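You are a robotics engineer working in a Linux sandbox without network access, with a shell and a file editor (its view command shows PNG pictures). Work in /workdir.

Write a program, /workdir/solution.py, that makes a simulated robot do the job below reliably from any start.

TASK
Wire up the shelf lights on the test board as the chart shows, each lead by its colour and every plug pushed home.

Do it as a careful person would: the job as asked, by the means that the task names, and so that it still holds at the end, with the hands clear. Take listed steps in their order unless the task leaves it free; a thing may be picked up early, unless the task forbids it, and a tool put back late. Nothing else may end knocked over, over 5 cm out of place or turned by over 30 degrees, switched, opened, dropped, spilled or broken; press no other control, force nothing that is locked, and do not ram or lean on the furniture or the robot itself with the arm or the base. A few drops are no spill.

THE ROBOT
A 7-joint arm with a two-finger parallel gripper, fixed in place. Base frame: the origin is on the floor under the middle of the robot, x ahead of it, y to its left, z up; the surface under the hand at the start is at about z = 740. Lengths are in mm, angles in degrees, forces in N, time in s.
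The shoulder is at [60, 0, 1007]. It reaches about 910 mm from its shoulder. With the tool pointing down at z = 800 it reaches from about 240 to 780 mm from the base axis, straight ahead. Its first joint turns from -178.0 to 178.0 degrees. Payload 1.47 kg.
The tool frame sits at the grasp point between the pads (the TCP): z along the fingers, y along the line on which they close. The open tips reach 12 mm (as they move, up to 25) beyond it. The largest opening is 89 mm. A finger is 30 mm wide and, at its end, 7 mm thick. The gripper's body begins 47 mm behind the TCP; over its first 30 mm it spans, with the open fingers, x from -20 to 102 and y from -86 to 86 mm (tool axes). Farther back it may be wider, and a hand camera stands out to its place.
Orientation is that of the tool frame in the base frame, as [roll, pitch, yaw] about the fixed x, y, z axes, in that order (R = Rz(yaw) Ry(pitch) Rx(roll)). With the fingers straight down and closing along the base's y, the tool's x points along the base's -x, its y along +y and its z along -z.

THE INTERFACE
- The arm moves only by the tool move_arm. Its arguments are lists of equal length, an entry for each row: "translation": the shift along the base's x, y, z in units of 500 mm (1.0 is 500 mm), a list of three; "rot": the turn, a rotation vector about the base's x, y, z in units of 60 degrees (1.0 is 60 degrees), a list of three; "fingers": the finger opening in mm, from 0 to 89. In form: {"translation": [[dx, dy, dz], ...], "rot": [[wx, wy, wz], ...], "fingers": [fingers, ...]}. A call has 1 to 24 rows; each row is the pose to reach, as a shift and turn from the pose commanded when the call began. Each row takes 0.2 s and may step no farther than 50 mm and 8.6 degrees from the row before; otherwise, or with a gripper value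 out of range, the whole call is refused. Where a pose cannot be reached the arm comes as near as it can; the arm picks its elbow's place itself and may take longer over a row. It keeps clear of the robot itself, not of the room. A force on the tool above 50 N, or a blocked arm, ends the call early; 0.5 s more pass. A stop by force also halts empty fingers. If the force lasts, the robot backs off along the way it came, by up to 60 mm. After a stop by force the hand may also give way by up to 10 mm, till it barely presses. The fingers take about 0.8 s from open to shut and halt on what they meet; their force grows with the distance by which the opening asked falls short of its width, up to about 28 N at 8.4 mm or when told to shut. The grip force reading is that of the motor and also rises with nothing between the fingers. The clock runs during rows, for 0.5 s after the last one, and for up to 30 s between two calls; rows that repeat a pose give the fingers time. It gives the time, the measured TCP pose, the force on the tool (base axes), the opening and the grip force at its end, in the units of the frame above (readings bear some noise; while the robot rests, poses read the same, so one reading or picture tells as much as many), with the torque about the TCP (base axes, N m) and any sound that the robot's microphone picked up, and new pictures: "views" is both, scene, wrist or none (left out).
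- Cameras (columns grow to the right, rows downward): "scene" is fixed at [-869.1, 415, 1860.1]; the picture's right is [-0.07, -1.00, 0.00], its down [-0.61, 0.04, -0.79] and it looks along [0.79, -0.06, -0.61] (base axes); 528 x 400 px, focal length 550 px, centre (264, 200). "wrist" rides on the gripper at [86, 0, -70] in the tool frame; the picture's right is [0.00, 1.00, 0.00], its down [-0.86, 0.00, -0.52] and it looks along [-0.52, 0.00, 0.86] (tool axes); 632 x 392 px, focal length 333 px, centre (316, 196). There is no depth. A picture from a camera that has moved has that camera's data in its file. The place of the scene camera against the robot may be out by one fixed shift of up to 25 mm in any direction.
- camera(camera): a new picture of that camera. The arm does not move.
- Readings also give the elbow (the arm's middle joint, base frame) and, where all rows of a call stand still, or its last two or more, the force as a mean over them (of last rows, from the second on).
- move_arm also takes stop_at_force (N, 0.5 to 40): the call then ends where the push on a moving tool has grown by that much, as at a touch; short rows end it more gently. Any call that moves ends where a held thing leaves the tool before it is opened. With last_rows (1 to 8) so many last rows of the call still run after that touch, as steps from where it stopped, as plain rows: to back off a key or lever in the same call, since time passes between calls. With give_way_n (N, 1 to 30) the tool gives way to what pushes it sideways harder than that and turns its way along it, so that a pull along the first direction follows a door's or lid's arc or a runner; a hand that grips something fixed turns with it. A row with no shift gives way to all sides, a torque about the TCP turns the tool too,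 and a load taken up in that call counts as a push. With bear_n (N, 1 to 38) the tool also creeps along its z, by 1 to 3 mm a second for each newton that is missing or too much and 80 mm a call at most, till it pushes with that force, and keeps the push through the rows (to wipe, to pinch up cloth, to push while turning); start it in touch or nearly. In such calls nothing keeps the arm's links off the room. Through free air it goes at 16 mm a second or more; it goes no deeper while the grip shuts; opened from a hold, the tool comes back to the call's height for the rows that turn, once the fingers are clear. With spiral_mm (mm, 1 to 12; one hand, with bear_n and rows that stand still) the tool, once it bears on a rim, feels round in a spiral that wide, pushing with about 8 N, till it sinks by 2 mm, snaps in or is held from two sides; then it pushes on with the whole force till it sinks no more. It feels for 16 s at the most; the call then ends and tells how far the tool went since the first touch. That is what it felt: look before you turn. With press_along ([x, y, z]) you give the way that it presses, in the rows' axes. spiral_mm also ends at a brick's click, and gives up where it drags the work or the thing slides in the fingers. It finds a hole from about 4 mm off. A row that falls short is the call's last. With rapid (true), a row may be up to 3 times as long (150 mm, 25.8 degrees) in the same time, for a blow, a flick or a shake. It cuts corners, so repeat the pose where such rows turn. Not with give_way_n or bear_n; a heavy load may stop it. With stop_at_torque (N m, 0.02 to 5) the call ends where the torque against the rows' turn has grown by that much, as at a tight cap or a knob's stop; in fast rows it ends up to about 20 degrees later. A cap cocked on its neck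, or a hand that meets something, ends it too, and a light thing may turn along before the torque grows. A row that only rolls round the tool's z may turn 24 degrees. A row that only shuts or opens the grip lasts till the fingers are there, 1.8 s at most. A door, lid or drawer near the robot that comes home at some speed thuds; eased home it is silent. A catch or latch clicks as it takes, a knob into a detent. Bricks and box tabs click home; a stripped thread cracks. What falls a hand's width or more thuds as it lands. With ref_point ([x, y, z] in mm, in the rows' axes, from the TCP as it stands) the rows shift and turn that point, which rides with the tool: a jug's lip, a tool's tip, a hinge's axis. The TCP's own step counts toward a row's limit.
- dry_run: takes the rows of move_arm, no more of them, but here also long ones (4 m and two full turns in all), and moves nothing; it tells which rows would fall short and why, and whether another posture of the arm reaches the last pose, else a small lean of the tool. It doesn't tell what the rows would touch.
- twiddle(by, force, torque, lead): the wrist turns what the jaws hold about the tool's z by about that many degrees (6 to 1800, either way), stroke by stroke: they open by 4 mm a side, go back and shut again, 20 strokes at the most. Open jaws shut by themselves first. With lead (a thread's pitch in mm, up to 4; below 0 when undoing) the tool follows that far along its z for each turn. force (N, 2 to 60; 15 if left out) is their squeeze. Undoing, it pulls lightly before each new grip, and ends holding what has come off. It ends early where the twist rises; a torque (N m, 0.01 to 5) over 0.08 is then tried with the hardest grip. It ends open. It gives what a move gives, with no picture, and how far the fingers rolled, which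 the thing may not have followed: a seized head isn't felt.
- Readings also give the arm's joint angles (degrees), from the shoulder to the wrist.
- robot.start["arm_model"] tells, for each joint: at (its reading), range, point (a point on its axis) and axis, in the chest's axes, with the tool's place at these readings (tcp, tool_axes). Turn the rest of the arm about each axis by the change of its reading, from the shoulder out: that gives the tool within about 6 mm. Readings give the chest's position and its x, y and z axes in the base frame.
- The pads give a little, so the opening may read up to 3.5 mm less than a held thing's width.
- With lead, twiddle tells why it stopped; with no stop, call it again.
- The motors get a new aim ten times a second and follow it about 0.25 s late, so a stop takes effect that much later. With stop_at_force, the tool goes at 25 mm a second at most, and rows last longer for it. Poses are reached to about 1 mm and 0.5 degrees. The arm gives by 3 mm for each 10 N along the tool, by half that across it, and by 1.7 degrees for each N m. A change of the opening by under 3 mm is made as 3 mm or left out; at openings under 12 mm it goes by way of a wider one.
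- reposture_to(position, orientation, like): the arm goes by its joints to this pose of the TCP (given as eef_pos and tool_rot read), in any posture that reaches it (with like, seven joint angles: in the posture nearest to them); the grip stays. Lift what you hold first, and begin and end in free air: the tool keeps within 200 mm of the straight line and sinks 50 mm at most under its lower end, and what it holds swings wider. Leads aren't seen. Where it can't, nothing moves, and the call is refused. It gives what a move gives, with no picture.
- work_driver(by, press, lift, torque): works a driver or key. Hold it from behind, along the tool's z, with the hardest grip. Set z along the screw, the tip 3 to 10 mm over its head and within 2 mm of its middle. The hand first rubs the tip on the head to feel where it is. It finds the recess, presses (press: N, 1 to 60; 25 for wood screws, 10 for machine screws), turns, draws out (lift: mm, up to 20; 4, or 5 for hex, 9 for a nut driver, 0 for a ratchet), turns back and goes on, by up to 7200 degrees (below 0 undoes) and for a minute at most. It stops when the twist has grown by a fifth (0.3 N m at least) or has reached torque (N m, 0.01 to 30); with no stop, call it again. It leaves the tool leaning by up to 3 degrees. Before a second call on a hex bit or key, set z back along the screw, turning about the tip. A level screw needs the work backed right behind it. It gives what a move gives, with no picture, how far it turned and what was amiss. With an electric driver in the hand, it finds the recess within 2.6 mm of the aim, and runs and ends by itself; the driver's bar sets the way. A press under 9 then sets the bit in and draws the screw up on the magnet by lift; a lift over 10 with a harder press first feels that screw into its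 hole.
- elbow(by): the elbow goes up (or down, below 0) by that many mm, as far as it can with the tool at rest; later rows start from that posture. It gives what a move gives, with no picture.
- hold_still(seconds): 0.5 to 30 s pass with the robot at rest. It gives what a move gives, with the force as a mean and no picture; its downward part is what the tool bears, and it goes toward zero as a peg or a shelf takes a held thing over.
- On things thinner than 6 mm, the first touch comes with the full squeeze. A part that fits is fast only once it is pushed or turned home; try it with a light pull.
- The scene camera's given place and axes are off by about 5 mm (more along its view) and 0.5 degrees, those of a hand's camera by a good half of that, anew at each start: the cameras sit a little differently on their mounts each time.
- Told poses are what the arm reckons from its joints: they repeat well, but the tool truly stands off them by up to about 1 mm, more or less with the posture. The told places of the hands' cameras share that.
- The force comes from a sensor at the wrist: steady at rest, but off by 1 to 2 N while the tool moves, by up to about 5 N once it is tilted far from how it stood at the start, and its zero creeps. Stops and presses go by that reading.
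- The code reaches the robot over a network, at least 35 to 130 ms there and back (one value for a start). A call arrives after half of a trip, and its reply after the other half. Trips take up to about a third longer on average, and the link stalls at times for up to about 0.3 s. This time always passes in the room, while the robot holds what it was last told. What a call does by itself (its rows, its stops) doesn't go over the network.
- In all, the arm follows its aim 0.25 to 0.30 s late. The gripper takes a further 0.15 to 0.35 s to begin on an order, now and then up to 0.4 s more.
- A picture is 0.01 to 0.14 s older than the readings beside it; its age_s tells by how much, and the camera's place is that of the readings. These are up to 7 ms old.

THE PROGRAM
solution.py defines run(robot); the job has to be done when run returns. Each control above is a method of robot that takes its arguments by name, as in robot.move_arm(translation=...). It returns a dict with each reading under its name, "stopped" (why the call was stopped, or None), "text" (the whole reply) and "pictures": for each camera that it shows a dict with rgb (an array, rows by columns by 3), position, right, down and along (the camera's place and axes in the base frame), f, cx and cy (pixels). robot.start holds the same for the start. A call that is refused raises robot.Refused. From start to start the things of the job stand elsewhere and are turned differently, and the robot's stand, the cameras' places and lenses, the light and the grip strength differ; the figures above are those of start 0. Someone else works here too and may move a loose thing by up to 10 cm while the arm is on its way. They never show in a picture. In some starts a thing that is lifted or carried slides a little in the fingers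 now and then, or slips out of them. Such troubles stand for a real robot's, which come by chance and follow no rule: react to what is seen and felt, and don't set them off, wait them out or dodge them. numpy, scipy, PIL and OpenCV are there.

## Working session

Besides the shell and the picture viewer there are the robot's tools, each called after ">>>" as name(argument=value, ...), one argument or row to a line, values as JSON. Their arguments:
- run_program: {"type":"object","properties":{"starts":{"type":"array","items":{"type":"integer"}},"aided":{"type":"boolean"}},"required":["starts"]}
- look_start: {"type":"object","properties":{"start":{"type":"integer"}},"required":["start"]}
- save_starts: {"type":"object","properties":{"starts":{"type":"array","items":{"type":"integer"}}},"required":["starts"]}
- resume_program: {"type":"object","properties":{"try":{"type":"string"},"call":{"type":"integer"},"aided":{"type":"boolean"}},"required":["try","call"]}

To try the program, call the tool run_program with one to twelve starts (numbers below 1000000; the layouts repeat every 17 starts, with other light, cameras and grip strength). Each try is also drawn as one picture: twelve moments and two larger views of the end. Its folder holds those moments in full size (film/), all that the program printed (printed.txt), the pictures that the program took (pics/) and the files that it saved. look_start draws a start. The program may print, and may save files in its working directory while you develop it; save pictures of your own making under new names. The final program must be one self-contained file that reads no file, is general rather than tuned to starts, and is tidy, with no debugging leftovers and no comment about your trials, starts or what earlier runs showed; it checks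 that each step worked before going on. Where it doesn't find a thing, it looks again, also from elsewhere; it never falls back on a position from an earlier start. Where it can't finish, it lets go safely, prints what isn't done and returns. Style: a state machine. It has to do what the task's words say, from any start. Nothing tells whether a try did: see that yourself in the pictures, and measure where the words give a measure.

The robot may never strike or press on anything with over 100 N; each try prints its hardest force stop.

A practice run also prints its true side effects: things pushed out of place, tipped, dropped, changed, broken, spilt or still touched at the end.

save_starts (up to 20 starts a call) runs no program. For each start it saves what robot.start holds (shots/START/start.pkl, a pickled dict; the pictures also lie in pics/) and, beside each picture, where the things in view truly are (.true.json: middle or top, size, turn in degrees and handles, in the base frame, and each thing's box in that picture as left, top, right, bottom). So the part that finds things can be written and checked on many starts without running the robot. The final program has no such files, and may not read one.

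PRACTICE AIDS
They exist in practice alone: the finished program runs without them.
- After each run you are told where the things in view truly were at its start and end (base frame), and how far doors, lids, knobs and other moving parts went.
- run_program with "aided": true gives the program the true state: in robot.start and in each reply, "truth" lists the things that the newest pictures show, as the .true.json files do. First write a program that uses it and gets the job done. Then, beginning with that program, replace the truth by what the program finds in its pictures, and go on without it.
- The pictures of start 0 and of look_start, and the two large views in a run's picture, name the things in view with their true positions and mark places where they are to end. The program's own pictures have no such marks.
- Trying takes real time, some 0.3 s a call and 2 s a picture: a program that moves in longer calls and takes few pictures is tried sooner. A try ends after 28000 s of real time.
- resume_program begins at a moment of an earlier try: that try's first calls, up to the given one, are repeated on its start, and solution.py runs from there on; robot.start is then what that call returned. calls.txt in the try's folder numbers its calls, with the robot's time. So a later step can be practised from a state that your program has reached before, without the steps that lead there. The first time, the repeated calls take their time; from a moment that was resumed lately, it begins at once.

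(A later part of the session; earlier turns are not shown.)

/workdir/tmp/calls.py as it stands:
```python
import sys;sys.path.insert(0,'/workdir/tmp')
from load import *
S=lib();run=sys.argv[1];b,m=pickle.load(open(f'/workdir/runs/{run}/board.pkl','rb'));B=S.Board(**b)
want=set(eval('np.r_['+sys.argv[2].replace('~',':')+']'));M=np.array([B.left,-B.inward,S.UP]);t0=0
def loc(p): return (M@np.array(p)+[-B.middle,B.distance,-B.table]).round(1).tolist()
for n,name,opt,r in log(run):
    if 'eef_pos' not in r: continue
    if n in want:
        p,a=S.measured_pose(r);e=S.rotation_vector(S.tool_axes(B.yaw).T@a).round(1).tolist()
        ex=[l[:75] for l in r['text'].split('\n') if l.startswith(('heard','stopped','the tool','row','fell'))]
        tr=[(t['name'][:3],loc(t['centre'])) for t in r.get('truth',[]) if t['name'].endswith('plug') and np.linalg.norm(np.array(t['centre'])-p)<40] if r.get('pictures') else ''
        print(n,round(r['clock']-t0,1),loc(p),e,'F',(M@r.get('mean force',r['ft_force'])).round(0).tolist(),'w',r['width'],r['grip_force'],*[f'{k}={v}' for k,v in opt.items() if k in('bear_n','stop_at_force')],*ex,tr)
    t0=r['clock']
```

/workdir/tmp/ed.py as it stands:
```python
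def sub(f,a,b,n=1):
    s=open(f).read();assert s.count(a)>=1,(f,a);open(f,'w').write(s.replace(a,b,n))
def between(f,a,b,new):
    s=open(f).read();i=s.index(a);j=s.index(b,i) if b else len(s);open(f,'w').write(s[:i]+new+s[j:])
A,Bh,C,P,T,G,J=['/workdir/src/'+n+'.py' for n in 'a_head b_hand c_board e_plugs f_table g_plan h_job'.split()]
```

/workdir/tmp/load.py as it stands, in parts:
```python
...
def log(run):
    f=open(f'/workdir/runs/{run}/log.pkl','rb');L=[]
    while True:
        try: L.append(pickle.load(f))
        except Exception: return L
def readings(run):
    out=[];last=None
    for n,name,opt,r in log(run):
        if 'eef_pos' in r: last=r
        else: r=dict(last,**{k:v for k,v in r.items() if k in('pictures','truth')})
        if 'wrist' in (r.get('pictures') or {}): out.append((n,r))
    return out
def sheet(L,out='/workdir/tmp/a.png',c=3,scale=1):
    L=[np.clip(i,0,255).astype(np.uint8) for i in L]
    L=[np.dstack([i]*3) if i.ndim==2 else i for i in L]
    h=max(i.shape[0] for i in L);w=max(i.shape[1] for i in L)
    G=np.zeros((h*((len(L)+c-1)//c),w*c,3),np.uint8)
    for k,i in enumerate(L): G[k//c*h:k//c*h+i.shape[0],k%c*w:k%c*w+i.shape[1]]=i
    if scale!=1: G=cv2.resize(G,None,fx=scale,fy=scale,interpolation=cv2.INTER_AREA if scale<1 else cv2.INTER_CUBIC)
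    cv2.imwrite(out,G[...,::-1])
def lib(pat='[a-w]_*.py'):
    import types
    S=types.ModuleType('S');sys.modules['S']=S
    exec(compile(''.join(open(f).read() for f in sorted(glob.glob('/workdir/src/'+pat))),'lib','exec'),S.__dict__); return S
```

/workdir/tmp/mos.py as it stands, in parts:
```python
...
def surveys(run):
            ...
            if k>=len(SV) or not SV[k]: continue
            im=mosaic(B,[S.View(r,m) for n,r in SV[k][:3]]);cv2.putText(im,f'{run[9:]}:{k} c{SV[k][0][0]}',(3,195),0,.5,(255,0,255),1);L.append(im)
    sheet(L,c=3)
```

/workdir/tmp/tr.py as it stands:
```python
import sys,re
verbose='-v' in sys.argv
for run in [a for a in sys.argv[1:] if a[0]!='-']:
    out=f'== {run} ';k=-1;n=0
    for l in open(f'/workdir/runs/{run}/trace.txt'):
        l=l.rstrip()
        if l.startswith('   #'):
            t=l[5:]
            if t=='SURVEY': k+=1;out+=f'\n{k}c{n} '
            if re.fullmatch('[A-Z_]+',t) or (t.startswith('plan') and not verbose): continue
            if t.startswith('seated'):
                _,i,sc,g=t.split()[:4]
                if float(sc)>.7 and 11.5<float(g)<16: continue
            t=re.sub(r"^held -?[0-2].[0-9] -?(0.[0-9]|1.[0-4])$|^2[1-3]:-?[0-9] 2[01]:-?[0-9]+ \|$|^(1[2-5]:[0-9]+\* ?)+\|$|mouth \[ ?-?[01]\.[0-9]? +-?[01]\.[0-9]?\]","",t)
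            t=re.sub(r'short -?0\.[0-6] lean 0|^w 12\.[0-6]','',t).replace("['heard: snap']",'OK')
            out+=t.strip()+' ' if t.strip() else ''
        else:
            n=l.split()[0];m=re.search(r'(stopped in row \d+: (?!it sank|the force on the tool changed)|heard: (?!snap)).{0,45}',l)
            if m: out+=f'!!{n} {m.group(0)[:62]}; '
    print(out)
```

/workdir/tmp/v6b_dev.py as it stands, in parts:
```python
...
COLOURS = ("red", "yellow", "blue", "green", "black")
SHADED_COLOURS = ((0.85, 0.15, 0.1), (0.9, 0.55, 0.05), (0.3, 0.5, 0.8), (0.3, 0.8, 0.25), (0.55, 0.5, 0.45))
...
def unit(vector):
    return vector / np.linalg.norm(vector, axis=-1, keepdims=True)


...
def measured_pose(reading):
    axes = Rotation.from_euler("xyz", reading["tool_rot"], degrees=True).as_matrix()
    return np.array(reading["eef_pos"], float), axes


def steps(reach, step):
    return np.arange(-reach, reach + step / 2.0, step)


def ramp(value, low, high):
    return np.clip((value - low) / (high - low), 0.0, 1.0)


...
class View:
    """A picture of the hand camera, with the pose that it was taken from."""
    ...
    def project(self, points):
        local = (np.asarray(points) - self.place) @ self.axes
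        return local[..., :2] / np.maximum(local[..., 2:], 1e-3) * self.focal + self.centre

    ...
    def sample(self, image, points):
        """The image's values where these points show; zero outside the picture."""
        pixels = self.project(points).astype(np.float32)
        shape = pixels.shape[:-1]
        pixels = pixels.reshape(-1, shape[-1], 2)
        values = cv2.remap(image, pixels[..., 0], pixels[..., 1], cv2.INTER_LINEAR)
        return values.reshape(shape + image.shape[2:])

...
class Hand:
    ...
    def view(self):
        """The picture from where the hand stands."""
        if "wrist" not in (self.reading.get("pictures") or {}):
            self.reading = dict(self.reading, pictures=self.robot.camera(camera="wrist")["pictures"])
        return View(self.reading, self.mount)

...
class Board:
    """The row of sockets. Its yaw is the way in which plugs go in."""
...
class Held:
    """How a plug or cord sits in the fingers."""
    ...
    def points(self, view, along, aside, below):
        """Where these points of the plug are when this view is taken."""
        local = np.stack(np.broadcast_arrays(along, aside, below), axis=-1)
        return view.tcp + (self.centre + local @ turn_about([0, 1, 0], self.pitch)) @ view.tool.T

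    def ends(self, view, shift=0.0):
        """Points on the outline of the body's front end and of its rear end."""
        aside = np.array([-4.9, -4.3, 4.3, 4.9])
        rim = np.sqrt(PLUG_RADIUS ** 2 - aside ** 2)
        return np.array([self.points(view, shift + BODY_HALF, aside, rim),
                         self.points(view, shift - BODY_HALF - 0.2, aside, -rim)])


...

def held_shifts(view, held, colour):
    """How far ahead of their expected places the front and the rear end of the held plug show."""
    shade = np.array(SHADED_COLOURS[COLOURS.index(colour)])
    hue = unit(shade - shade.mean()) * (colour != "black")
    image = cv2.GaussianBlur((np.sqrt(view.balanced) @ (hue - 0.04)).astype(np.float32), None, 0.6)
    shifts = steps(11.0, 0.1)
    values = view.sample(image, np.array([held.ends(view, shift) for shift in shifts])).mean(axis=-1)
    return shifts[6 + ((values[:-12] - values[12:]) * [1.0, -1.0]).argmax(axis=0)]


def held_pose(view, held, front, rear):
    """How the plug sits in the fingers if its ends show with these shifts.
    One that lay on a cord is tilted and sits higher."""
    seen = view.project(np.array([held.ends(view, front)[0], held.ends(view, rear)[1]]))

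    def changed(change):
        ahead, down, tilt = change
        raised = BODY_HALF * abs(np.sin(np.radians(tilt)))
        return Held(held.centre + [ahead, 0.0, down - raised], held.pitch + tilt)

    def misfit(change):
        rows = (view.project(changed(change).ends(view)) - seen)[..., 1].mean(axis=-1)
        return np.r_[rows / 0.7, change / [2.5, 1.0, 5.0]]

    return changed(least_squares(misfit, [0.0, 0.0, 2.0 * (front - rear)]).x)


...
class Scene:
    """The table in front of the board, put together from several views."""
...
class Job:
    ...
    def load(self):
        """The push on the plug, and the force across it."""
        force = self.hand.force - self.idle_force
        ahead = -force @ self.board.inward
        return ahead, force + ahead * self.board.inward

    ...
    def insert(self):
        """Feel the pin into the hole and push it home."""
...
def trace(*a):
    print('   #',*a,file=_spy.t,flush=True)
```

View /workdir/tmp/a.png

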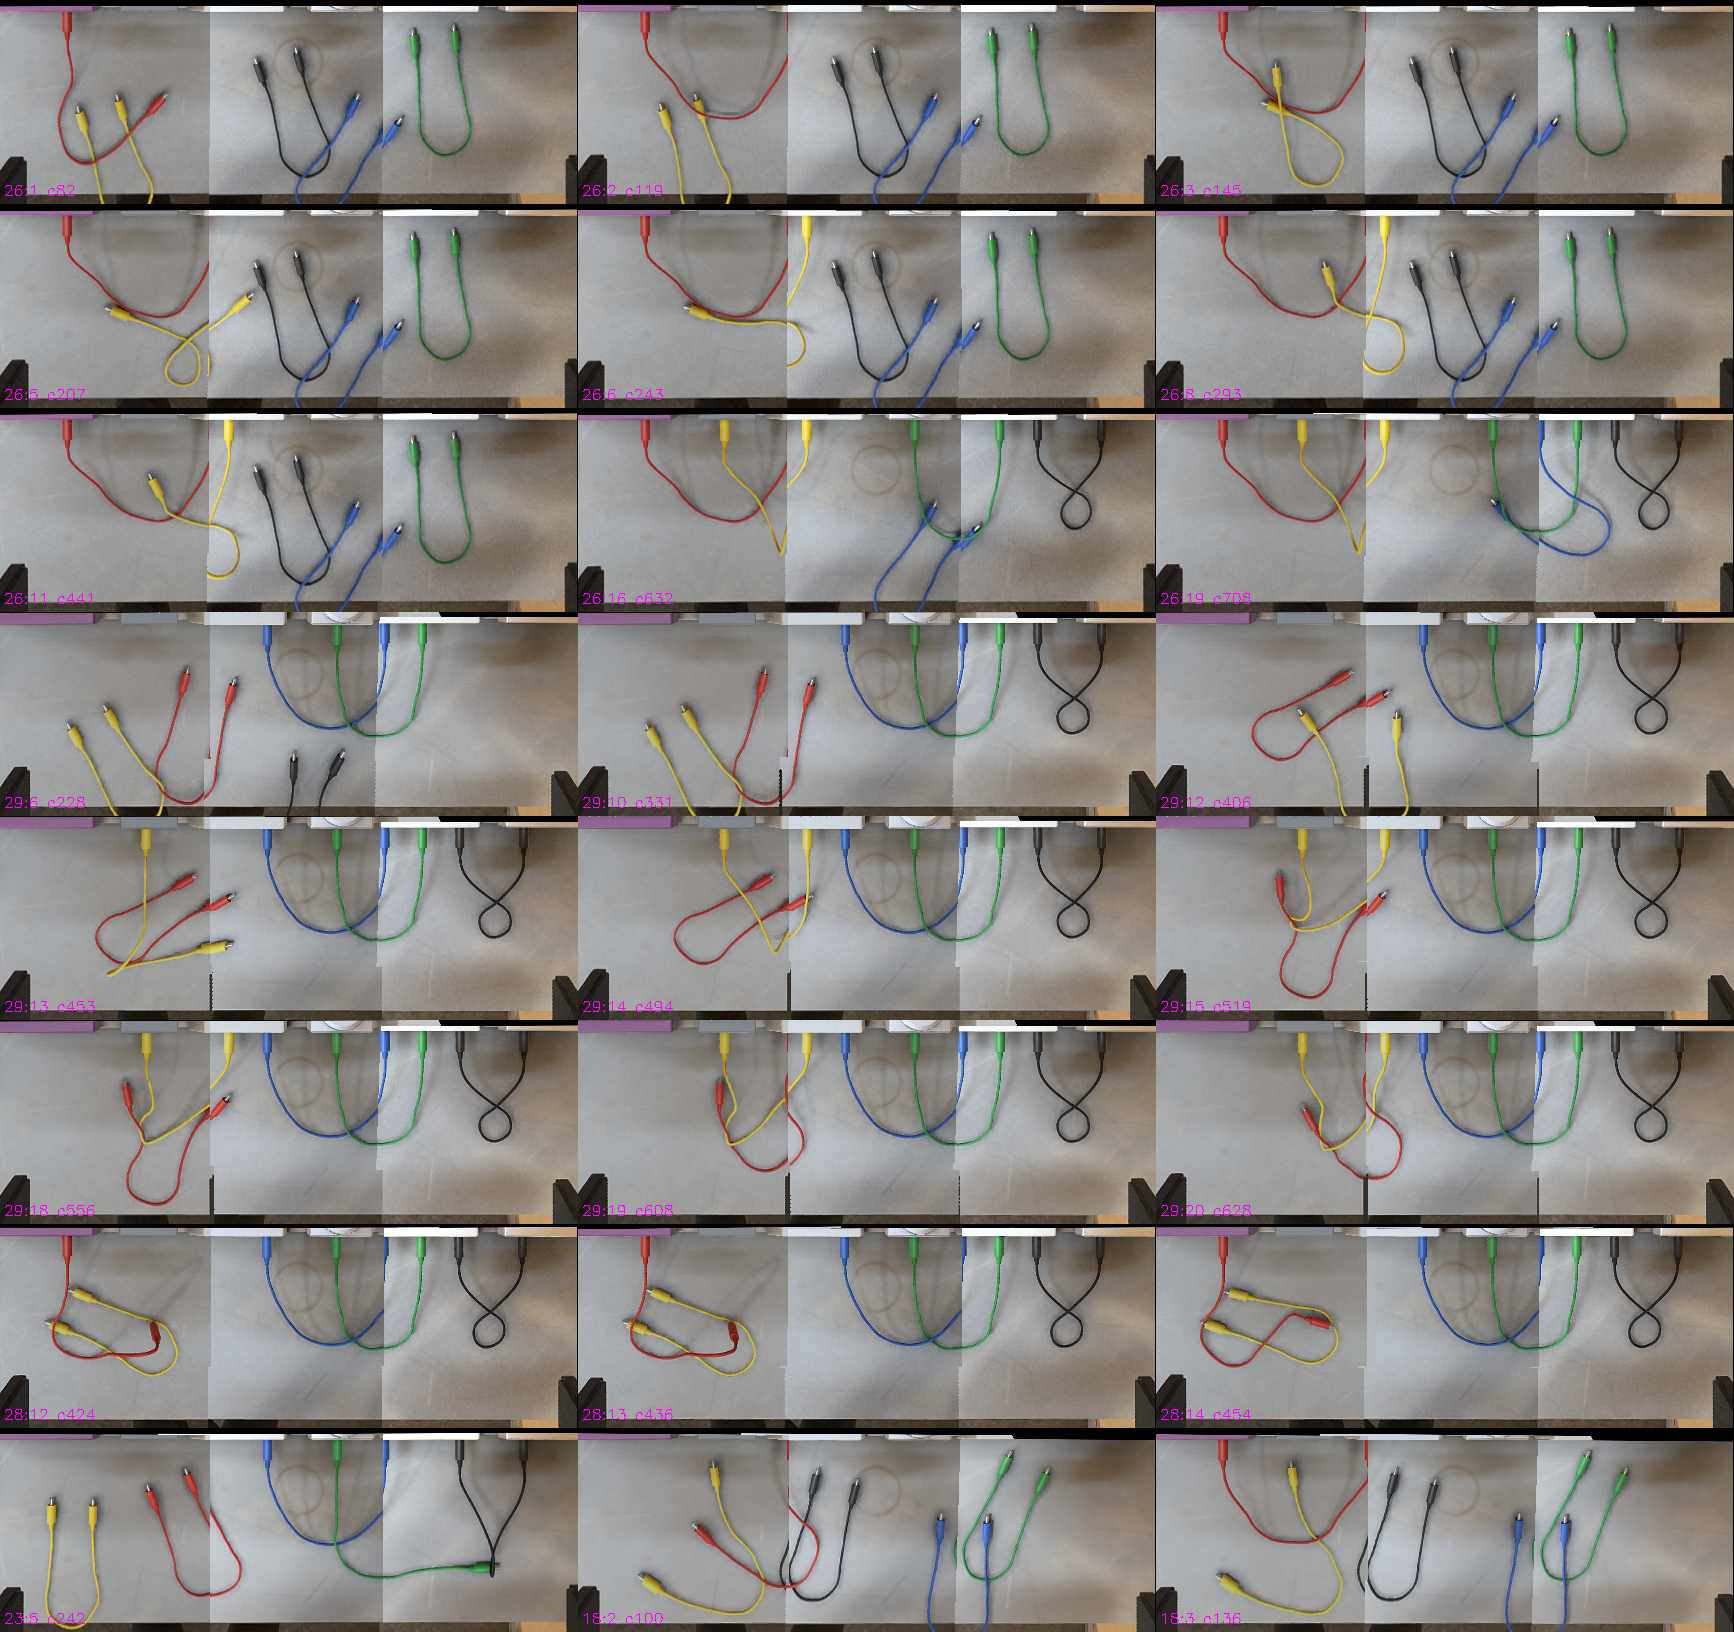

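```bash
cd /workdir && cat tmp/held.py tmp/h3.py; grep -n '# held' -B1 runs/013_start26/trace.txt | grep -v '^--' | awk '{ if ($2=="#") printf "%s %s | ",$4,$5; else {split($1,a,"-"); printf "c%s ",a[2]} }'; echo; python tmp/tr.py 013_start29 | sed -n '12,15p' | cut -c1-250; grep '^   # [0-9]*:' runs/013_start29/trace.txt | tr -d '\n' | tr -s ' '
```

```text
import sys;sys.path.insert(0,'/workdir/tmp')
from load import *
S=lib();L=[]
for a in sys.argv[1:]:
    run,sel=a.split(':');want=set(eval('np.r_['+sel.replace('~',':')+']'))
    for n,r in readings(run):
        if n not in want or r['width']>15: continue
        p,ax=S.measured_pose(r)
        T=[t for t in r.get('truth',[]) if t['name'].endswith('plug')]
        im=np.ascontiguousarray(r['pictures']['wrist']['rgb'][110:310,236:396])
        im=cv2.resize(im,None,fx=1.5,fy=1.5,interpolation=cv2.INTER_CUBIC)
        txt=f'{n}'
        if T:
            t=min(T,key=lambda t:np.linalg.norm(np.array(t['centre'])-p-19*ax[:,2]));d=ax.T@(np.array(t['centre'])-p)
            txt+=f" {d[0]:.1f},{d[2]:.1f} t{t['tilt']}"
        cv2.putText(im,txt,(3,15),0,.5,(255,0,255),1);L.append(im)
sheet(L,c=6)
import sys;sys.path.insert(0,'/workdir/tmp')
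from h1 import *
S.trace=lambda *a:None
D=[d for d in data(sorted(os.path.basename(p) for p in glob.glob('/workdir/runs/'+sys.argv[1])))]
last={};L={}
for run,n,v,c,d,t,z in D:
    if z<790: last[run]=v.tcp[2]-746.1;continue
    if run not in last: continue
    h=S.Held(np.array([6.,0,last[run]]),0.)
    if S.held_colour(v,h)!=c: print('COLOUR',run,n,c,S.held_colour(v,h))
    f,r=S.held_shifts(v,h,c)
    if abs(t)<1.5: L.setdefault(c,[]).append(r-f)
    if abs(f)>3 or abs(r-f)>1.2 or abs(t)>3.5:
        g=S.held_pose(v,h,f,r);print(run[1:3],run[9:],n,c[:3],'z0 %.1f'%h.centre[2],'true',d[[0,2]].round(1),-round(t),'est',g.centre[[0,2]].round(1),round(g.pitch))
for c,a in L.items(): print(c,len(a),np.percentile(a,[0,10,50,90,100]).round(1))
c58 0.6 -1.3 | c95 -1.3 -0.3 | c134 -6.5 6.7 | c135 -6.8 6.8 | c136 1.2 -7.5 | c159 0.9 -4.4 | c160 -0.6 -0.5 | c220 1.0 -1.5 | c258 1.3 -2.1 | c259 1.3 -11.6 | c260 1.0 -9.5 | c282 1.1 -3.3 | c283 0.8 -11.2 | c284 0.9 -7.8 | c306 1.2 -3.3 | c307 1.1 -10.2 | c308 -5.6 -0.8 | c405 0.7 -4.0 | c406 0.9 -11.3 | c407 -4.8 -2.5 | c454 0.4 -1.2 | c489 0.9 -1.1 | c526 -0.6 0.3 | c571 1.9 -1.5 | c608 -1.2 0.3 | c687 1.2 -1.4 | c761 1.2 -1.2 | 
10c329 yellow (276,148) 30 > 3 LIFT (227,135) 24:11 24:14 | 15:26 15:31 | [] !!378 stopped in row 11: the held thing left the tool; the commanded; SETBACK! 
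11c381 seated 3 0.96 16.0 seated 3 0.96 17.0 seated 3 0.96 17.5 UNPLUG 17.5 12.0 SETBACK! 
12c404 yellow (83,162) 6 > 1 LIFT (112,190) held -0.2 -3.5 held -0.1 -3.3 held -0.0 -1.6 HELD [ 6.3  0.  18. ] 8.2 15:11 14:10* | OK 
13c451 yellow (120,188) -78 > 3 held 0.6 4.3 held 0.6 3.6 held 0.4 3.0 HELD [ 9.3  0.  19.4] -11.0 15:9 12:7* | mouth [0.4 2.2] OK 
 # 22:9 20:11 | # 19:20 15:15* | # 15:16* 14:19* | # 22:5 21:7 | # 16:15 15:15* | # 15:14* 15:19* | # 22:3 20:4 | # 17:12 15:13* | # 14:14* 14:19* | # 22:3 21:4 | # 17:9 16:9* | # 15:10* 14:17* | # 22:7 21:7 | # 17:18 14:13* | # 14:16* | # 22:9 19:7 | # 16:10 15:10* | # 14:13* 14:17* | # 24:11 24:14 | # 15:26 15:31 | # 22:3 21:4 | # 15:11 14:10* | # 14:13* 14:16* | # 22:1 21:3 | # 15:9 12:7* | # 12:13* 12:17* | # 22:4 20:6 | # 15:14 15:14* | # 14:15* 14:19* | # 22:7 20:8 | # 17:13 14:15* | # 14:18* |
```

```bash
cd /workdir && python tmp/held.py 013_start26:134,135,136,159,160,258,259,260,282,283,284,306,307,308,405,406,407,454; python tmp/calls.py 013_start29 356~367 | cut -c1-120
```

```text
356 1.0 [87.0, 31.5, 63.8] [-0.1, 0.0, -0.0] F [0.0, -0.0, -0.0] w 12.0 28.2 
357 1.1 [86.6, 30.0, 63.8] [0.3, -0.3, -0.0] F [-0.0, 0.0, -0.0] w 12.0 27.7 
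358 1.0 [86.7, 30.2, 63.0] [0.2, 0.2, -0.0] F [0.0, 3.0, -0.0] w 12.0 28.0 
359 1.1 [86.8, 30.0, 62.8] [-0.2, -0.3, -0.0] F [0.0, 9.0, 2.0] w 12.0 27.6 
360 1.0 [86.9, 29.9, 62.8] [-0.2, -0.4, 0.1] F [0.0, 11.0, 2.0] w 12.0 27.9 
361 1.1 [86.9, 30.0, 62.6] [0.0, 0.0, 0.1] F [1.0, 14.0, 3.0] w 12.0 27.8 
362 1.0 [87.0, 30.5, 64.3] [0.2, 0.5, 0.2] F [-0.0, 3.0, -1.0] w 12.0 28.0 
363 1.1 [87.1, 30.4, 65.8] [-0.1, 0.1, -0.3] F [-0.0, 1.0, 0.0] w 12.0 27.9 
364 6.7 [87.2, 23.5, 61.3] [-0.6, -1.4, -0.0] F [-0.0, 7.0, 0.0] w 12.0 27.4 bear_n=9.0 the tool went since the first to
365 1.1 [87.1, 23.7, 60.9] [-0.3, 0.2, -0.1] F [0.0, 4.0, 2.0] w 12.0 27.8 
366 1.0 [86.9, 23.5, 61.2] [0.2, -0.6, -0.1] F [0.0, 9.0, 4.0] w 12.0 27.9 
```

View /workdir/tmp/a.png

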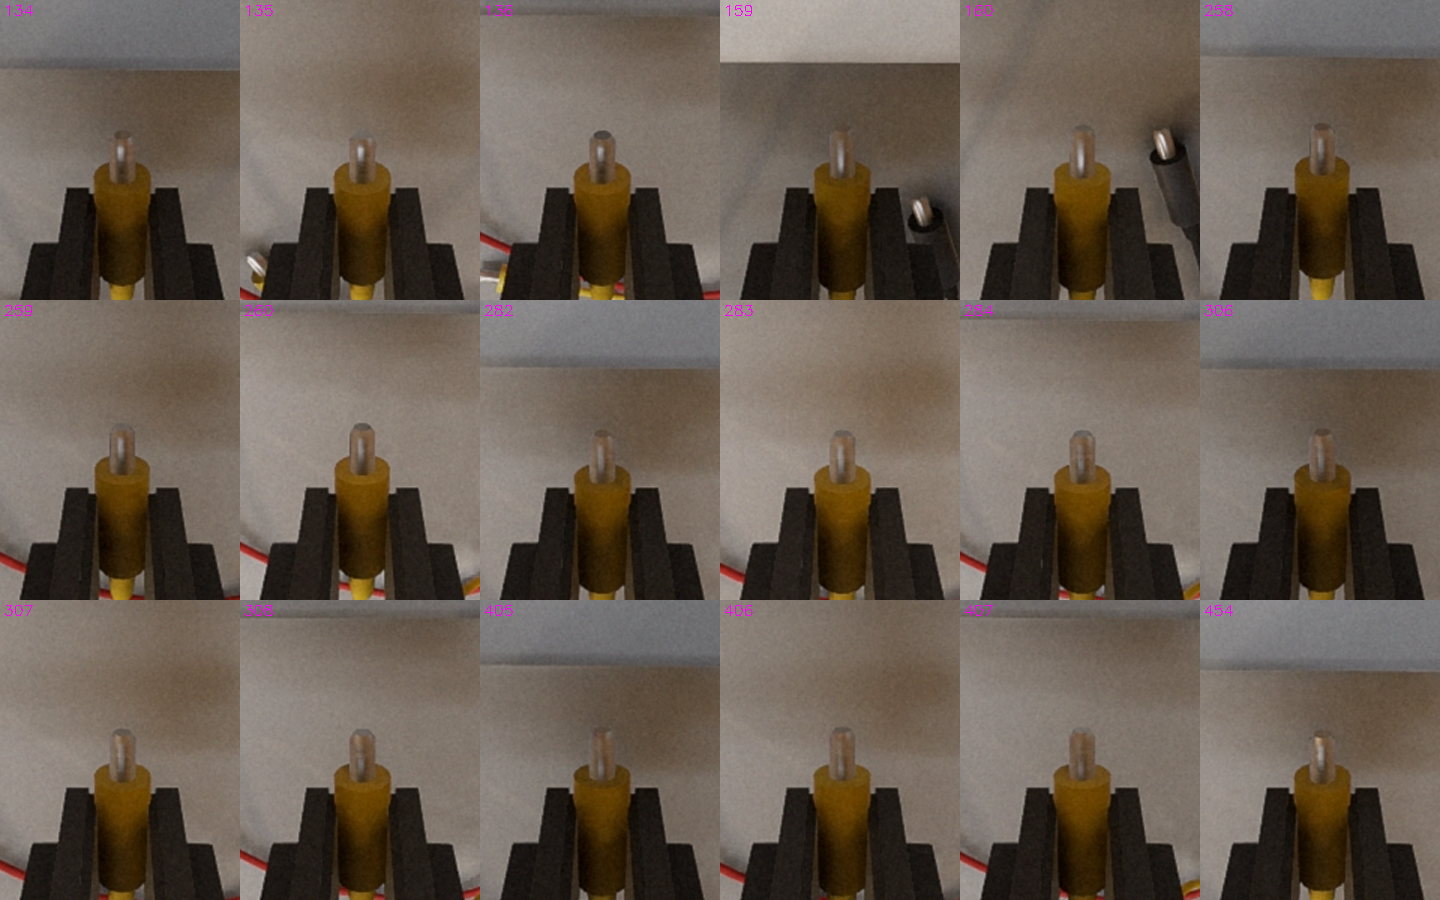

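```bash
cd /workdir && cat tmp/h1.py | head -24; cat > tmp/hd.py <<'EOF'
# cache of CHECK_GRIP pictures: (run,n,reading,mount,colour,z0,truth(x,z,tilt) or None)
import sys,re;sys.path.insert(0,'/workdir/tmp')
from load import *
S=lib();out=[]
for run in sorted(r for r in os.listdir('/workdir/runs') if r>='010'):
    if not os.path.exists(f'/workdir/runs/{run}/board.pkl'): continue
    b,m=pickle.load(open(f'/workdir/runs/{run}/board.pkl','rb'));R=dict(readings(run));state=None;col=None;z0=None;n=0
    for l in open(f'/workdir/runs/{run}/trace.txt'):
        if l.startswith('   #'):
            t=l[5:].strip()
            if re.fullmatch('[A-Z_]+',t): state=t
            elif t.split()[0] in S.COLOURS: col=t.split()[0]
            elif t.startswith('w ') and n in R:
                p,a=S.measured_pose(R[n]);z0=(p[2]-746.1)/-a[2,2]
        else:
            n=int(l.split()[0])
            if state=='CHECK_GRIP' and n in R and 11<R[n]['width']<14:
                r=R[n];p,ax=S.measured_pose(r);T=[t for t in r.get('truth',[]) if t['name'].endswith('plug')];tr=None
                if T:
                    t=min(T,key=lambda t:np.linalg.norm(np.array(t['centre'])-p-19*ax[:,2]));d=ax.T@(np.array(t['centre'])-p);tr=(d[0],d[2],t['tilt'])
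                out.append((run,n,{k:r[k] for k in('eef_pos','tool_rot','width')}|{'pictures':{'wrist':r['pictures']['wrist']}},m,col,z0,tr))
pickle.dump(out,open('/workdir/tmp/held.pkl','wb'));print(len(out),sum(o[-1] is not None for o in out))
EOF
python tmp/hd.py
```

```text
import sys;sys.path.insert(0,'/workdir/tmp')
from load import *
S=lib()
def data(runs):
    for run in runs:
        try: b,m=pickle.load(open(f'/workdir/runs/{run}/board.pkl','rb'))
        except Exception: continue
        for n,r in readings(run):
            if not 11<r['width']<14: continue
            p,a=S.measured_pose(r)
            T=[t for t in r.get('truth',[]) if t['name'].endswith('plug')]
            if not T: continue
            t=min(T,key=lambda t:np.linalg.norm(np.array(t['centre'])-p-19*a[:,2]));d=a.T@(np.array(t['centre'])-p)
            if np.linalg.norm(d-[6,0,21])>12: continue
            tilt=t['tilt']-90+np.degrees(np.arcsin(a[2,0]))
            yield run,n,S.View(r,m),t['name'].split()[0],d,tilt,p[2]
def rows(v):
    img=cv2.GaussianBlur(np.sqrt(v.balanced).astype(np.float32),None,0.6);s=np.arange(-9,9.01,.1);out=[]
    for x,ys,rad,sg in((13.5,(-4.6,-4,4,4.6),6,1),(13.5,(-1.2,0,1.2),2.75,-1),(-13.5,(-5,-4.4,4.4,5),6,-1)):
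        P=np.array([[[6+x+q,y,20.7+sg*np.sqrt(rad**2-y*y)] for y in ys] for q in s])
        f=lambda o:v.sample(img,v.tcp+(P+[o,0,0])@v.tool.T)
        c=np.linalg.norm(f(.6)-f(-.6),axis=-1).mean(-1);out.append((s[c.argmax()],c.max()))
    return np.array(out)
if __name__=='__main__':
336 175
```

```bash
cd /workdir && cat > tmp/he.py <<'EOF'
import sys;sys.path.insert(0,'/workdir/tmp')
from load import *
S=lib();D=pickle.load(open('/workdir/tmp/held.pkl','rb'))
V=[(run,n,S.View(r,m),c,S.Held(np.array([6.,0,z0]),0.),tr) for run,n,r,m,c,z0,tr in D]
def variant(kind,prior=0,off=12.):
    def f(view,held,colour):
        shade=np.array(S.SHADED_COLOURS[S.COLOURS.index(colour)]);hue=S.unit(shade-shade.mean())*(colour!='black')
        b=cv2.GaussianBlur(view.balanced,None,0.7)
        if kind=='old': image=cv2.GaussianBlur((np.sqrt(view.balanced)@(hue-.04)).astype(np.float32),None,.6)
        else: image=(np.log(b+off)@(hue-kind)).astype(np.float32)
        shifts=S.steps(11.,.1)
        values=view.sample(image,np.array([held.ends(view,s) for s in shifts])).mean(axis=-1)
        e=(values[:-12]-values[12:])*[1.,-1.]
        if prior: e=e*np.exp(-(shifts[6:-6,None]/prior)**2)
        return shifts[6+e.argmax(axis=0)]
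    return f
def report(name,f,show=False):
    R=np.array([f(v,h,c) for _,_,v,c,h,_ in V]);d=R[:,1]-R[:,0]
    # consistency inside one grip, and error where the truth is known
    err=[];bad=[]
    for (run,n,v,c,h,tr),(a,b) in zip(V,R):
        if tr is not None:
            g=S.held_pose(v,h,a,b);t=abs(tr[2]-90);e=abs(abs(g.pitch)-t);err.append(e)
            if e>5: bad.append(f'{run[1:3]}/{run[9:]}c{n}{c[:3]}:{g.pitch:.0f}v{t:.0f}')
    big=[f'{run[1:3]}/{run[9:]}c{n}{c[:3]}:{a:.1f},{b-a:.1f}' for (run,n,v,c,h,tr),(a,b) in zip(V,R) if tr is None and (abs(a)>2.8 or abs(b-a)>2.5)]
    print(name,'tilt err',np.percentile(err,[50,90,99]).round(1),'bad',len(bad),'big',len(big),'flagged',int(((abs(R[:,0])>2.8)|(abs(d)>1.5)).sum()))
    if show: print(' ',*bad);print(' ',*big)
if __name__=='__main__':
    report('old',variant('old'),True)
    for k in(.04,.1,.2):
        for p in(0,12): report(f'log {k} {p}',variant(k,p),(k,p)==(.1,12))
EOF
python tmp/he.py
```

```text
old tilt err [ 0.9  3.2 13.5] bad 10 big 27 flagged 82
  11/14c283yel:13v25 11/14c284yel:18v25 11/14c285yel:13v25 11/14c322yel:6v20 11/14c371yel:5v19 11/14c373yel:6v19 11/14c729bla:12v0 11/5c671blu:13v1 11/5c672blu:11v1 11/5c673blu:12v1
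  13/19c451yel:3.2,-3.0 13/26c135yel:-7.0,6.4 13/26c136yel:1.0,-7.9 13/26c159yel:0.7,-4.9 13/26c258yel:0.1,-2.6 13/26c259yel:0.1,-2.8 13/26c260yel:-0.2,-10.0 13/26c282yel:0.3,-3.8 13/26c283yel:-0.0,-4.1 13/26c284yel:0.1,-8.3 13/26c306yel:0.6,-3.9 13/26c307yel:0.4,-10.7 13/26c308yel:-6.3,-0.9 13/26c405yel:-0.0,-4.8 13/26c406yel:0.2,-4.6 13/26c407yel:-5.6,-2.8 13/29c427yel:-0.8,-3.7 13/29c467yel:0.3,4.3 13/29c468yel:0.3,3.5 13/29c469yel:0.1,2.9 13/29c643red:1.6,-2.8 13/29c644red:1.7,-4.1 13/29c645red:1.9,-3.1 13/31c269blu:-0.3,-4.7 13/31c270blu:0.1,-4.4 13/31c271blu:-0.0,-4.4 13/32c152yel:-7.5,7.5
log 0.04 0 tilt err [ 1.2  4.1 13.5] bad 13 big 29 flagged 75
log 0.04 12 tilt err [ 1.1  4.1 13.5] bad 12 big 24 flagged 72
log 0.1 0 tilt err [ 1.   3.6 13.5] bad 12 big 31 flagged 75
log 0.1 12 tilt err [ 1.   3.2 13.3] bad 11 big 27 flagged 75
  11/14c259yel:4v17 11/14c283yel:18v25 11/14c284yel:18v25 11/14c285yel:12v25 11/14c320yel:15v20 11/14c321yel:15v20 11/14c322yel:6v20 11/14c373yel:6v19 11/5c671blu:12v1 11/5c672blu:9v1 11/5c673blu:12v1
  13/19c451yel:3.2,-3.0 13/26c136yel:0.6,-7.0 13/26c159yel:0.7,-4.6 13/26c160yel:-0.9,-3.2 13/26c259yel:0.1,-2.6 13/26c260yel:-0.2,-2.9 13/26c282yel:0.3,-3.8 13/26c283yel:-0.0,-4.0 13/26c306yel:0.6,-3.6 13/26c307yel:0.4,-3.7 13/26c308yel:-6.2,2.8 13/26c405yel:-0.0,-4.4 13/26c406yel:0.2,-4.4 13/26c407yel:-1.3,-6.9 13/29c427yel:-0.8,-3.5 13/29c428yel:-0.9,-2.8 13/29c429yel:-0.6,-2.9 13/29c467yel:0.3,2.8 13/29c468yel:0.1,4.1 13/29c469yel:-0.0,3.4 13/29c584red:0.8,-2.6 13/29c643red:1.5,-2.6 13/29c644red:1.6,-3.5 13/29c645red:1.8,-3.0 13/31c269blu:-0.3,-4.3 13/31c270blu:-0.0,-4.0 13/31c271blu:-0.0,-3.9
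log 0.2 0 tilt err [ 0.9  3.4 13.5] bad 11 big 31 flagged 78
log 0.2 12 tilt err [ 0.9  3.2 13.1] bad 10 big 27 flagged 75
```

```bash
cd /workdir && cat > tmp/hs.py <<'EOF'
import sys;sys.path.insert(0,'/workdir/tmp')
from he import *
want=[('013_start26',n) for n in(135,136,260,282,284,307,308,407,454)]+[('013_start32',152),('011_start5',671),('011_start14',322),('011_start14',729),('013_start31',269)]
L=[]
for run,n,v,c,h,tr in V:
    if (run,n) not in want: continue
    im=np.clip(255*(v.balanced/255)**.6,0,255).astype(np.uint8)[130:345,266:366];im=cv2.resize(im,None,fx=2.4,fy=2.4,interpolation=cv2.INTER_CUBIC)
    a,b=variant('old')(v,h,c)
    for s,k,col in((0,0,(255,255,255)),(0,1,(255,255,255)),(a,0,(255,0,255)),(b,1,(255,0,255))):
        for p in v.project(h.ends(v,s)[k]): cv2.circle(im,tuple(((p+.5-[266,130])*2.4).astype(int)),1,col,-1)
    cv2.putText(im,f'{run[9:]} {n}',(3,15),0,.5,(255,0,255),1);L.append(im)
sheet(L,c=7)
EOF
python tmp/hs.py
```

```text
(no output)
```

View /workdir/tmp/a.png

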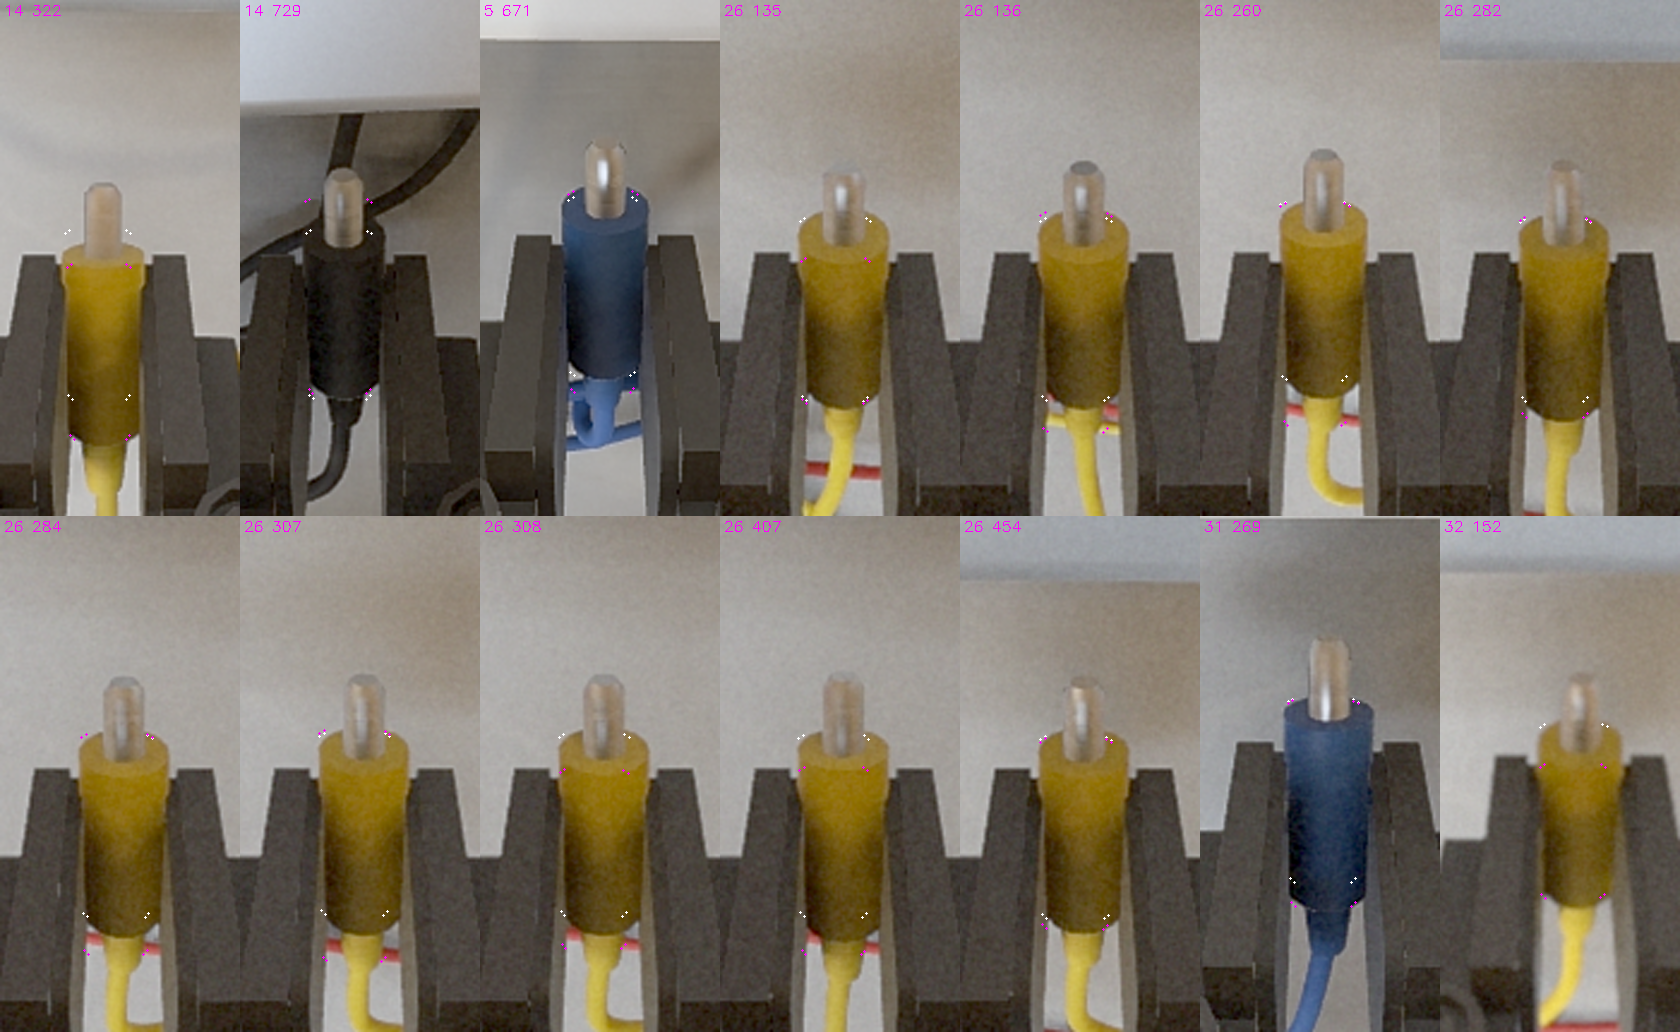

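```bash
cd /workdir && cat > tmp/he2.py <<'EOF'
from he import *
def new(w=15,lo=.3,hi=.7,r0=.15,r1=.7,prior=0):
    def f(view,held,colour):
        shade=np.array(S.SHADED_COLOURS[S.COLOURS.index(colour)]);hue=S.unit(shade-shade.mean())
        logs=np.log(cv2.GaussianBlur(view.balanced,None,0.7)+12.).astype(np.float32)
        shifts=S.steps(11.+w/10,.1)
        vals=view.sample(logs,np.array([held.ends(view,s) for s in shifts]))   # shift,end,point,rgb
        body=np.median(view.sample(logs,held.points(view,np.array([8.,-6.])[:,None],S.steps(4.,1.),-4.5)),axis=1)
        light=vals.mean(-1)
        if colour=='black': front=S.ramp(light[:,0]-body[0].mean(),r1,r0)
        else: front=S.ramp(vals[:,0]@hue/(body[0]@hue),lo,hi)
        rear=S.ramp(light[:,1]-body[1].mean(),r0,r1)
        prof=np.stack([front.mean(-1),1-rear.mean(-1)],1)
        k=np.r_[np.ones(w),0,-np.ones(w)]
        e=np.stack([np.correlate(prof[:,0],k,'valid'),-np.correlate(prof[:,1],k,'valid')],1)
        s=shifts[w:-w]
        if prior: e=e*np.exp(-(s[:,None]/prior)**2)
        return s[e.argmax(0)]
    return f
if __name__=='__main__':
    for kw in(dict(),dict(w=25),dict(w=25,prior=20),dict(w=20,r0=.1,r1=.5),dict(w=20,r0=.25,r1=.9),dict(w=20,lo=.25,hi=.55)): report(str(kw),new(**kw),kw==dict(w=25,prior=20))
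    f=new(w=25,prior=20);L={}
    for run,n,v,c,h,tr in V:
        if tr is None or abs(tr[2]-90)<1.5: a,b=f(v,h,c);L.setdefault(c,[]).append((a,b-a))
    for c,a in L.items(): print(c,len(a),np.percentile(a,[5,50,95],axis=0).T.round(1).tolist())
EOF
cd tmp && python he2.py
```

```text
{} tilt err [ 2.4  6.5 18. ] bad 23 big 26 flagged 75
{'w': 25} tilt err [ 2.6  6.2 18.1] bad 23 big 24 flagged 75
{'w': 25, 'prior': 20} tilt err [ 2.6  6.1 17.8] bad 21 big 20 flagged 71
  11/13c361gre:-5v0 11/13c477bla:-18v0 11/14c257yel:8v17 11/14c258yel:11v17 11/14c259yel:6v17 11/14c283yel:14v25 11/14c284yel:15v25 11/14c285yel:14v25 11/14c320yel:10v20 11/14c321yel:12v20 11/14c322yel:9v20 11/14c371yel:9v19 11/14c372yel:11v19 11/14c373yel:8v19 11/4c187yel:-10v5 11/5c671blu:11v1 11/5c672blu:7v1 11/9c70red:-7v0 11/9c383blu:-6v0 11/9c465bla:-20v0 12/2c430bla:-19v1
  13/23c94bla:-3.1,0.1 13/26c159yel:-0.9,-3.0 13/26c160yel:-1.3,-2.7 13/26c283yel:-3.9,0.1 13/26c307yel:-3.0,-0.5 13/26c308yel:-3.4,0.1 13/26c405yel:-1.7,-2.6 13/26c407yel:-2.8,-4.4 13/26c608bla:-7.5,5.5 13/26c687blu:-3.9,3.3 13/27c374bla:-5.4,6.3 13/28c225bla:-7.4,5.8 13/29c467yel:-0.8,3.7 13/29c468yel:-0.5,4.4 13/29c469yel:-1.0,4.2 13/31c270blu:-0.9,-3.1 13/31c271blu:-0.7,-3.2 13/31c564bla:-4.2,6.2 13/32c109red:-2.8,1.7 13/32c463bla:-6.7,6.8
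{'w': 20, 'r0': 0.1, 'r1': 0.5} tilt err [ 3.2 11.9 20.1] bad 40 big 37 flagged 103
{'w': 20, 'r0': 0.25, 'r1': 0.9} tilt err [ 1.9  4.9 10.9] bad 17 big 25 flagged 63
{'w': 20, 'lo': 0.25, 'hi': 0.55} tilt err [ 1.9  5.1 18.2] bad 18 big 24 flagged 64
red 53 [[-2.1, 0.1, 1.1], [-1.9, 0.5, 1.6]]
yellow 76 [[-2.6, -0.2, 0.9], [-2.5, 0.5, 1.7]]
blue 60 [[-1.8, -0.1, 1.0], [-2.7, 0.7, 1.7]]
green 54 [[-1.4, -0.1, 1.1], [0.1, 0.7, 1.3]]
black 57 [[-6.8, -0.6, 1.3], [-0.8, 0.5, 6.5]]
```

```bash
cd /workdir && cat > tmp/he3.py <<'EOF'
from he import *
def new(clip=.7,w=12,prior=0,wr=12,log=False,dark=.04):
    def f(view,held,colour):
        shade=np.array(S.SHADED_COLOURS[S.COLOURS.index(colour)]);hue=S.unit(shade-shade.mean())*(colour!='black')
        root=cv2.GaussianBlur(np.log(view.balanced+12) if log else np.sqrt(view.balanced),None,0.6).astype(np.float32)
        shifts=S.steps(11.,.1)
        vals=view.sample(root,np.array([held.ends(view,s) for s in shifts]))
        fr=vals[:,0]@(hue-dark)
        if colour!='black' and clip: fr=np.minimum(fr,fr.min()+clip*np.ptp(fr))
        fr=fr.mean(-1);re=vals[:,1].mean((1,2))
        P=lambda s:np.exp(-(s/prior)**2) if prior else 1
        s1,s2=shifts[w//2:-w//2],shifts[wr//2:-wr//2]
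        return s1[((fr[:-w]-fr[w:])*P(s1)).argmax()],s2[((re[:-wr]-re[wr:])*P(s2)).argmax()]
    return f
if __name__=='__main__':
    for kw in(dict(),dict(prior=14),dict(prior=14,clip=.6),dict(prior=14,clip=.8),dict(prior=14,w=16,wr=16),dict(prior=14,log=True),dict(prior=10,log=True),dict(prior=10)): report(str(kw),new(**kw),kw==dict(prior=14))
    f=new(prior=14);L={}
    for run,n,v,c,h,tr in V:
        if tr is None or abs(tr[2]-90)<1.5: a,b=f(v,h,c);L.setdefault(c,[]).append((a,b-a))
    for c,a in L.items(): print(c,len(a),np.percentile(a,[5,50,95],axis=0).T.round(1).tolist())
EOF
cd tmp && python he3.py
```

```text
{} tilt err [0.9 2.9 7.3] bad 6 big 29 flagged 85
{'prior': 14} tilt err [0.9 2.9 7.3] bad 6 big 29 flagged 85
  11/14c283yel:19v25 11/14c284yel:19v25 11/14c285yel:18v25 11/14c371yel:13v19 11/14c729bla:12v0 11/5c672blu:10v1
  13/19c451yel:3.2,-3.8 13/26c136yel:1.0,-7.1 13/26c159yel:0.7,-5.0 13/26c160yel:-0.8,-3.7 13/26c258yel:0.1,-2.9 13/26c259yel:0.1,-3.0 13/26c260yel:-0.2,-3.2 13/26c282yel:0.3,-4.3 13/26c283yel:-0.0,-4.3 13/26c284yel:0.1,-4.1 13/26c306yel:0.6,-4.0 13/26c307yel:0.4,-4.3 13/26c308yel:0.6,-4.4 13/26c405yel:-0.0,-5.0 13/26c406yel:0.2,-4.8 13/26c407yel:-1.0,-7.4 13/29c427yel:-0.8,-3.8 13/29c428yel:-0.7,-3.7 13/29c429yel:-0.6,-3.7 13/29c467yel:0.3,4.2 13/29c468yel:0.3,3.3 13/29c469yel:0.1,2.6 13/29c584red:0.8,-3.3 13/29c643red:1.6,-4.2 13/29c644red:1.7,-4.2 13/29c645red:1.8,-3.9 13/31c269blu:-0.3,-4.0 13/31c270blu:0.1,-3.6 13/31c271blu:-0.0,-3.9
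{'prior': 14, 'clip': 0.6} tilt err [1.  3.  7.3] bad 6 big 29 flagged 87
{'prior': 14, 'clip': 0.8} tilt err [ 0.9  2.8 11.1] bad 6 big 29 flagged 85
{'prior': 14, 'w': 16, 'wr': 16} tilt err [0.8 2.5 7.5] bad 6 big 28 flagged 76
{'prior': 14, 'log': True} tilt err [1.  2.9 7.5] bad 6 big 27 flagged 86
{'prior': 10, 'log': True} tilt err [0.9 2.9 7.5] bad 6 big 27 flagged 85
{'prior': 10} tilt err [0.9 2.8 6.6] bad 6 big 27 flagged 83
red 53 [[-1.5, 0.5, 1.7], [-3.5, -0.4, 0.4]]
yellow 76 [[-0.8, 0.4, 1.6], [-4.8, -0.5, 0.7]]
blue 60 [[-0.3, 0.9, 1.8], [-3.6, -0.6, 0.3]]
green 54 [[-0.8, 0.5, 1.7], [-1.3, -0.3, 0.4]]
black 57 [[-2.1, 0.2, 1.9], [-2.1, -0.4, 0.2]]
```

```bash
cd /workdir && python - <<'EOF'
import sys;sys.path.insert(0,'/workdir/tmp')
from ed import *
between(P,"def held_shifts(","def held_pose(",'''def held_shifts(view, held, colour):
    """How far ahead of their expected places the front and the rear end of the held plug show.
    The front stands out by its hue; the rear lies in the fingers' shade and is dark."""
    shade = np.array(SHADED_COLOURS[COLOURS.index(colour)])
    shifts = steps(11.0, 0.1)
    image = cv2.GaussianBlur(np.sqrt(view.balanced), None, 0.6).astype(np.float32)
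    values = view.sample(image, np.array([held.ends(view, shift) for shift in shifts]))
    front, rear = -values.mean(axis=-1).transpose(1, 0, 2)
    if colour != "black":
        front = values[:, 0] @ (unit(shade - shade.mean()) - 0.04)
        front = np.minimum(front, front.min() + 0.7 * np.ptp(front))
    inside = np.column_stack([front.mean(axis=-1), -rear.mean(axis=-1)])
    shifts = shifts[8:-8]
    return shifts[((inside[:-16] - inside[16:]) * np.exp(-(shifts[:, None] / 12.0) ** 2)).argmax(axis=0)]


''')
EOF
cd tmp && python -c "
from he import *
report('src',S.held_shifts,True)" | cut -c1-400
cat > /workdir/tmp/ct.py <<'EOF'
# contact masks on logged surveys
import sys;sys.path.insert(0,'/workdir/tmp')
from mos import *
import mos;S=mos.S;L=[]
for a in sys.argv[1:]:
    run,sel=a.split(':');b,m=pickle.load(open(f'/workdir/runs/{run}/board.pkl','rb'));B=S.Board(**b);SV=surveys(run)
    for k in eval('np.r_['+sel.replace('~',':')+']'):
        sc=S.Scene(B,[S.View(r,m) for n,r in SV[k][:3]]);im=np.full(sc.seen.shape+(3,),200.)
        for c,col in zip(S.COLOURS,((255,0,0),(255,230,0),(0,80,255),(0,170,0),(0,0,0))):
            w=sc.leads[c][...,None];im=im*(1-w)+w*col
        im=np.ascontiguousarray(im[:,::-1][:,50:-50].astype(np.uint8))
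        txt=' '.join(x[2].upper()+y[2].upper() for x,y in sorted(sc.contacts) if x<y) if hasattr(sc,'contacts') else ''
        cv2.putText(im,f'{run[9:]}:{k} '+txt.replace('D','R').replace('L','Y').replace('U','B').replace('E','G').replace('A','K'),(3,228),0,.6,(255,0,255),1);L.append(im)
sheet(L,c=3,scale=.85)
EOF
python ct.py 013_start19:0,2,4,9 013_start32:0,6,9 013_start26:0,2,12,14 013_start29:0,6 013_start31:0,7 013_start33:0,6 013_start28:0 013_start23:0 013_start18:0,3
```

```text
src tilt err [0.8 2.5 7.5] bad 6 big 26 flagged 73
  11/14c283yel:18v25 11/14c284yel:18v25 11/14c285yel:18v25 11/14c371yel:14v19 11/14c729bla:12v0 11/5c672blu:10v1
  13/19c451yel:3.1,-3.5 13/26c136yel:0.7,-6.8 13/26c159yel:0.4,-4.9 13/26c160yel:-0.6,-3.7 13/26c259yel:-0.1,-2.7 13/26c260yel:-0.4,-3.1 13/26c282yel:0.2,-4.0 13/26c283yel:-0.2,-4.0 13/26c306yel:0.4,-3.8 13/26c307yel:0.2,-4.0 13/26c308yel:0.4,-4.0 13/26c405yel:-0.1,-4.6 13/26c406yel:-0.0,-4.8 13/26c407yel:-0.8,-7.6 13/29c427yel:-1.0,-3.6 13/29c428yel:-0.9,-3.4 13/29c429yel:-0.8,-3.4 13/29c468yel:0
```

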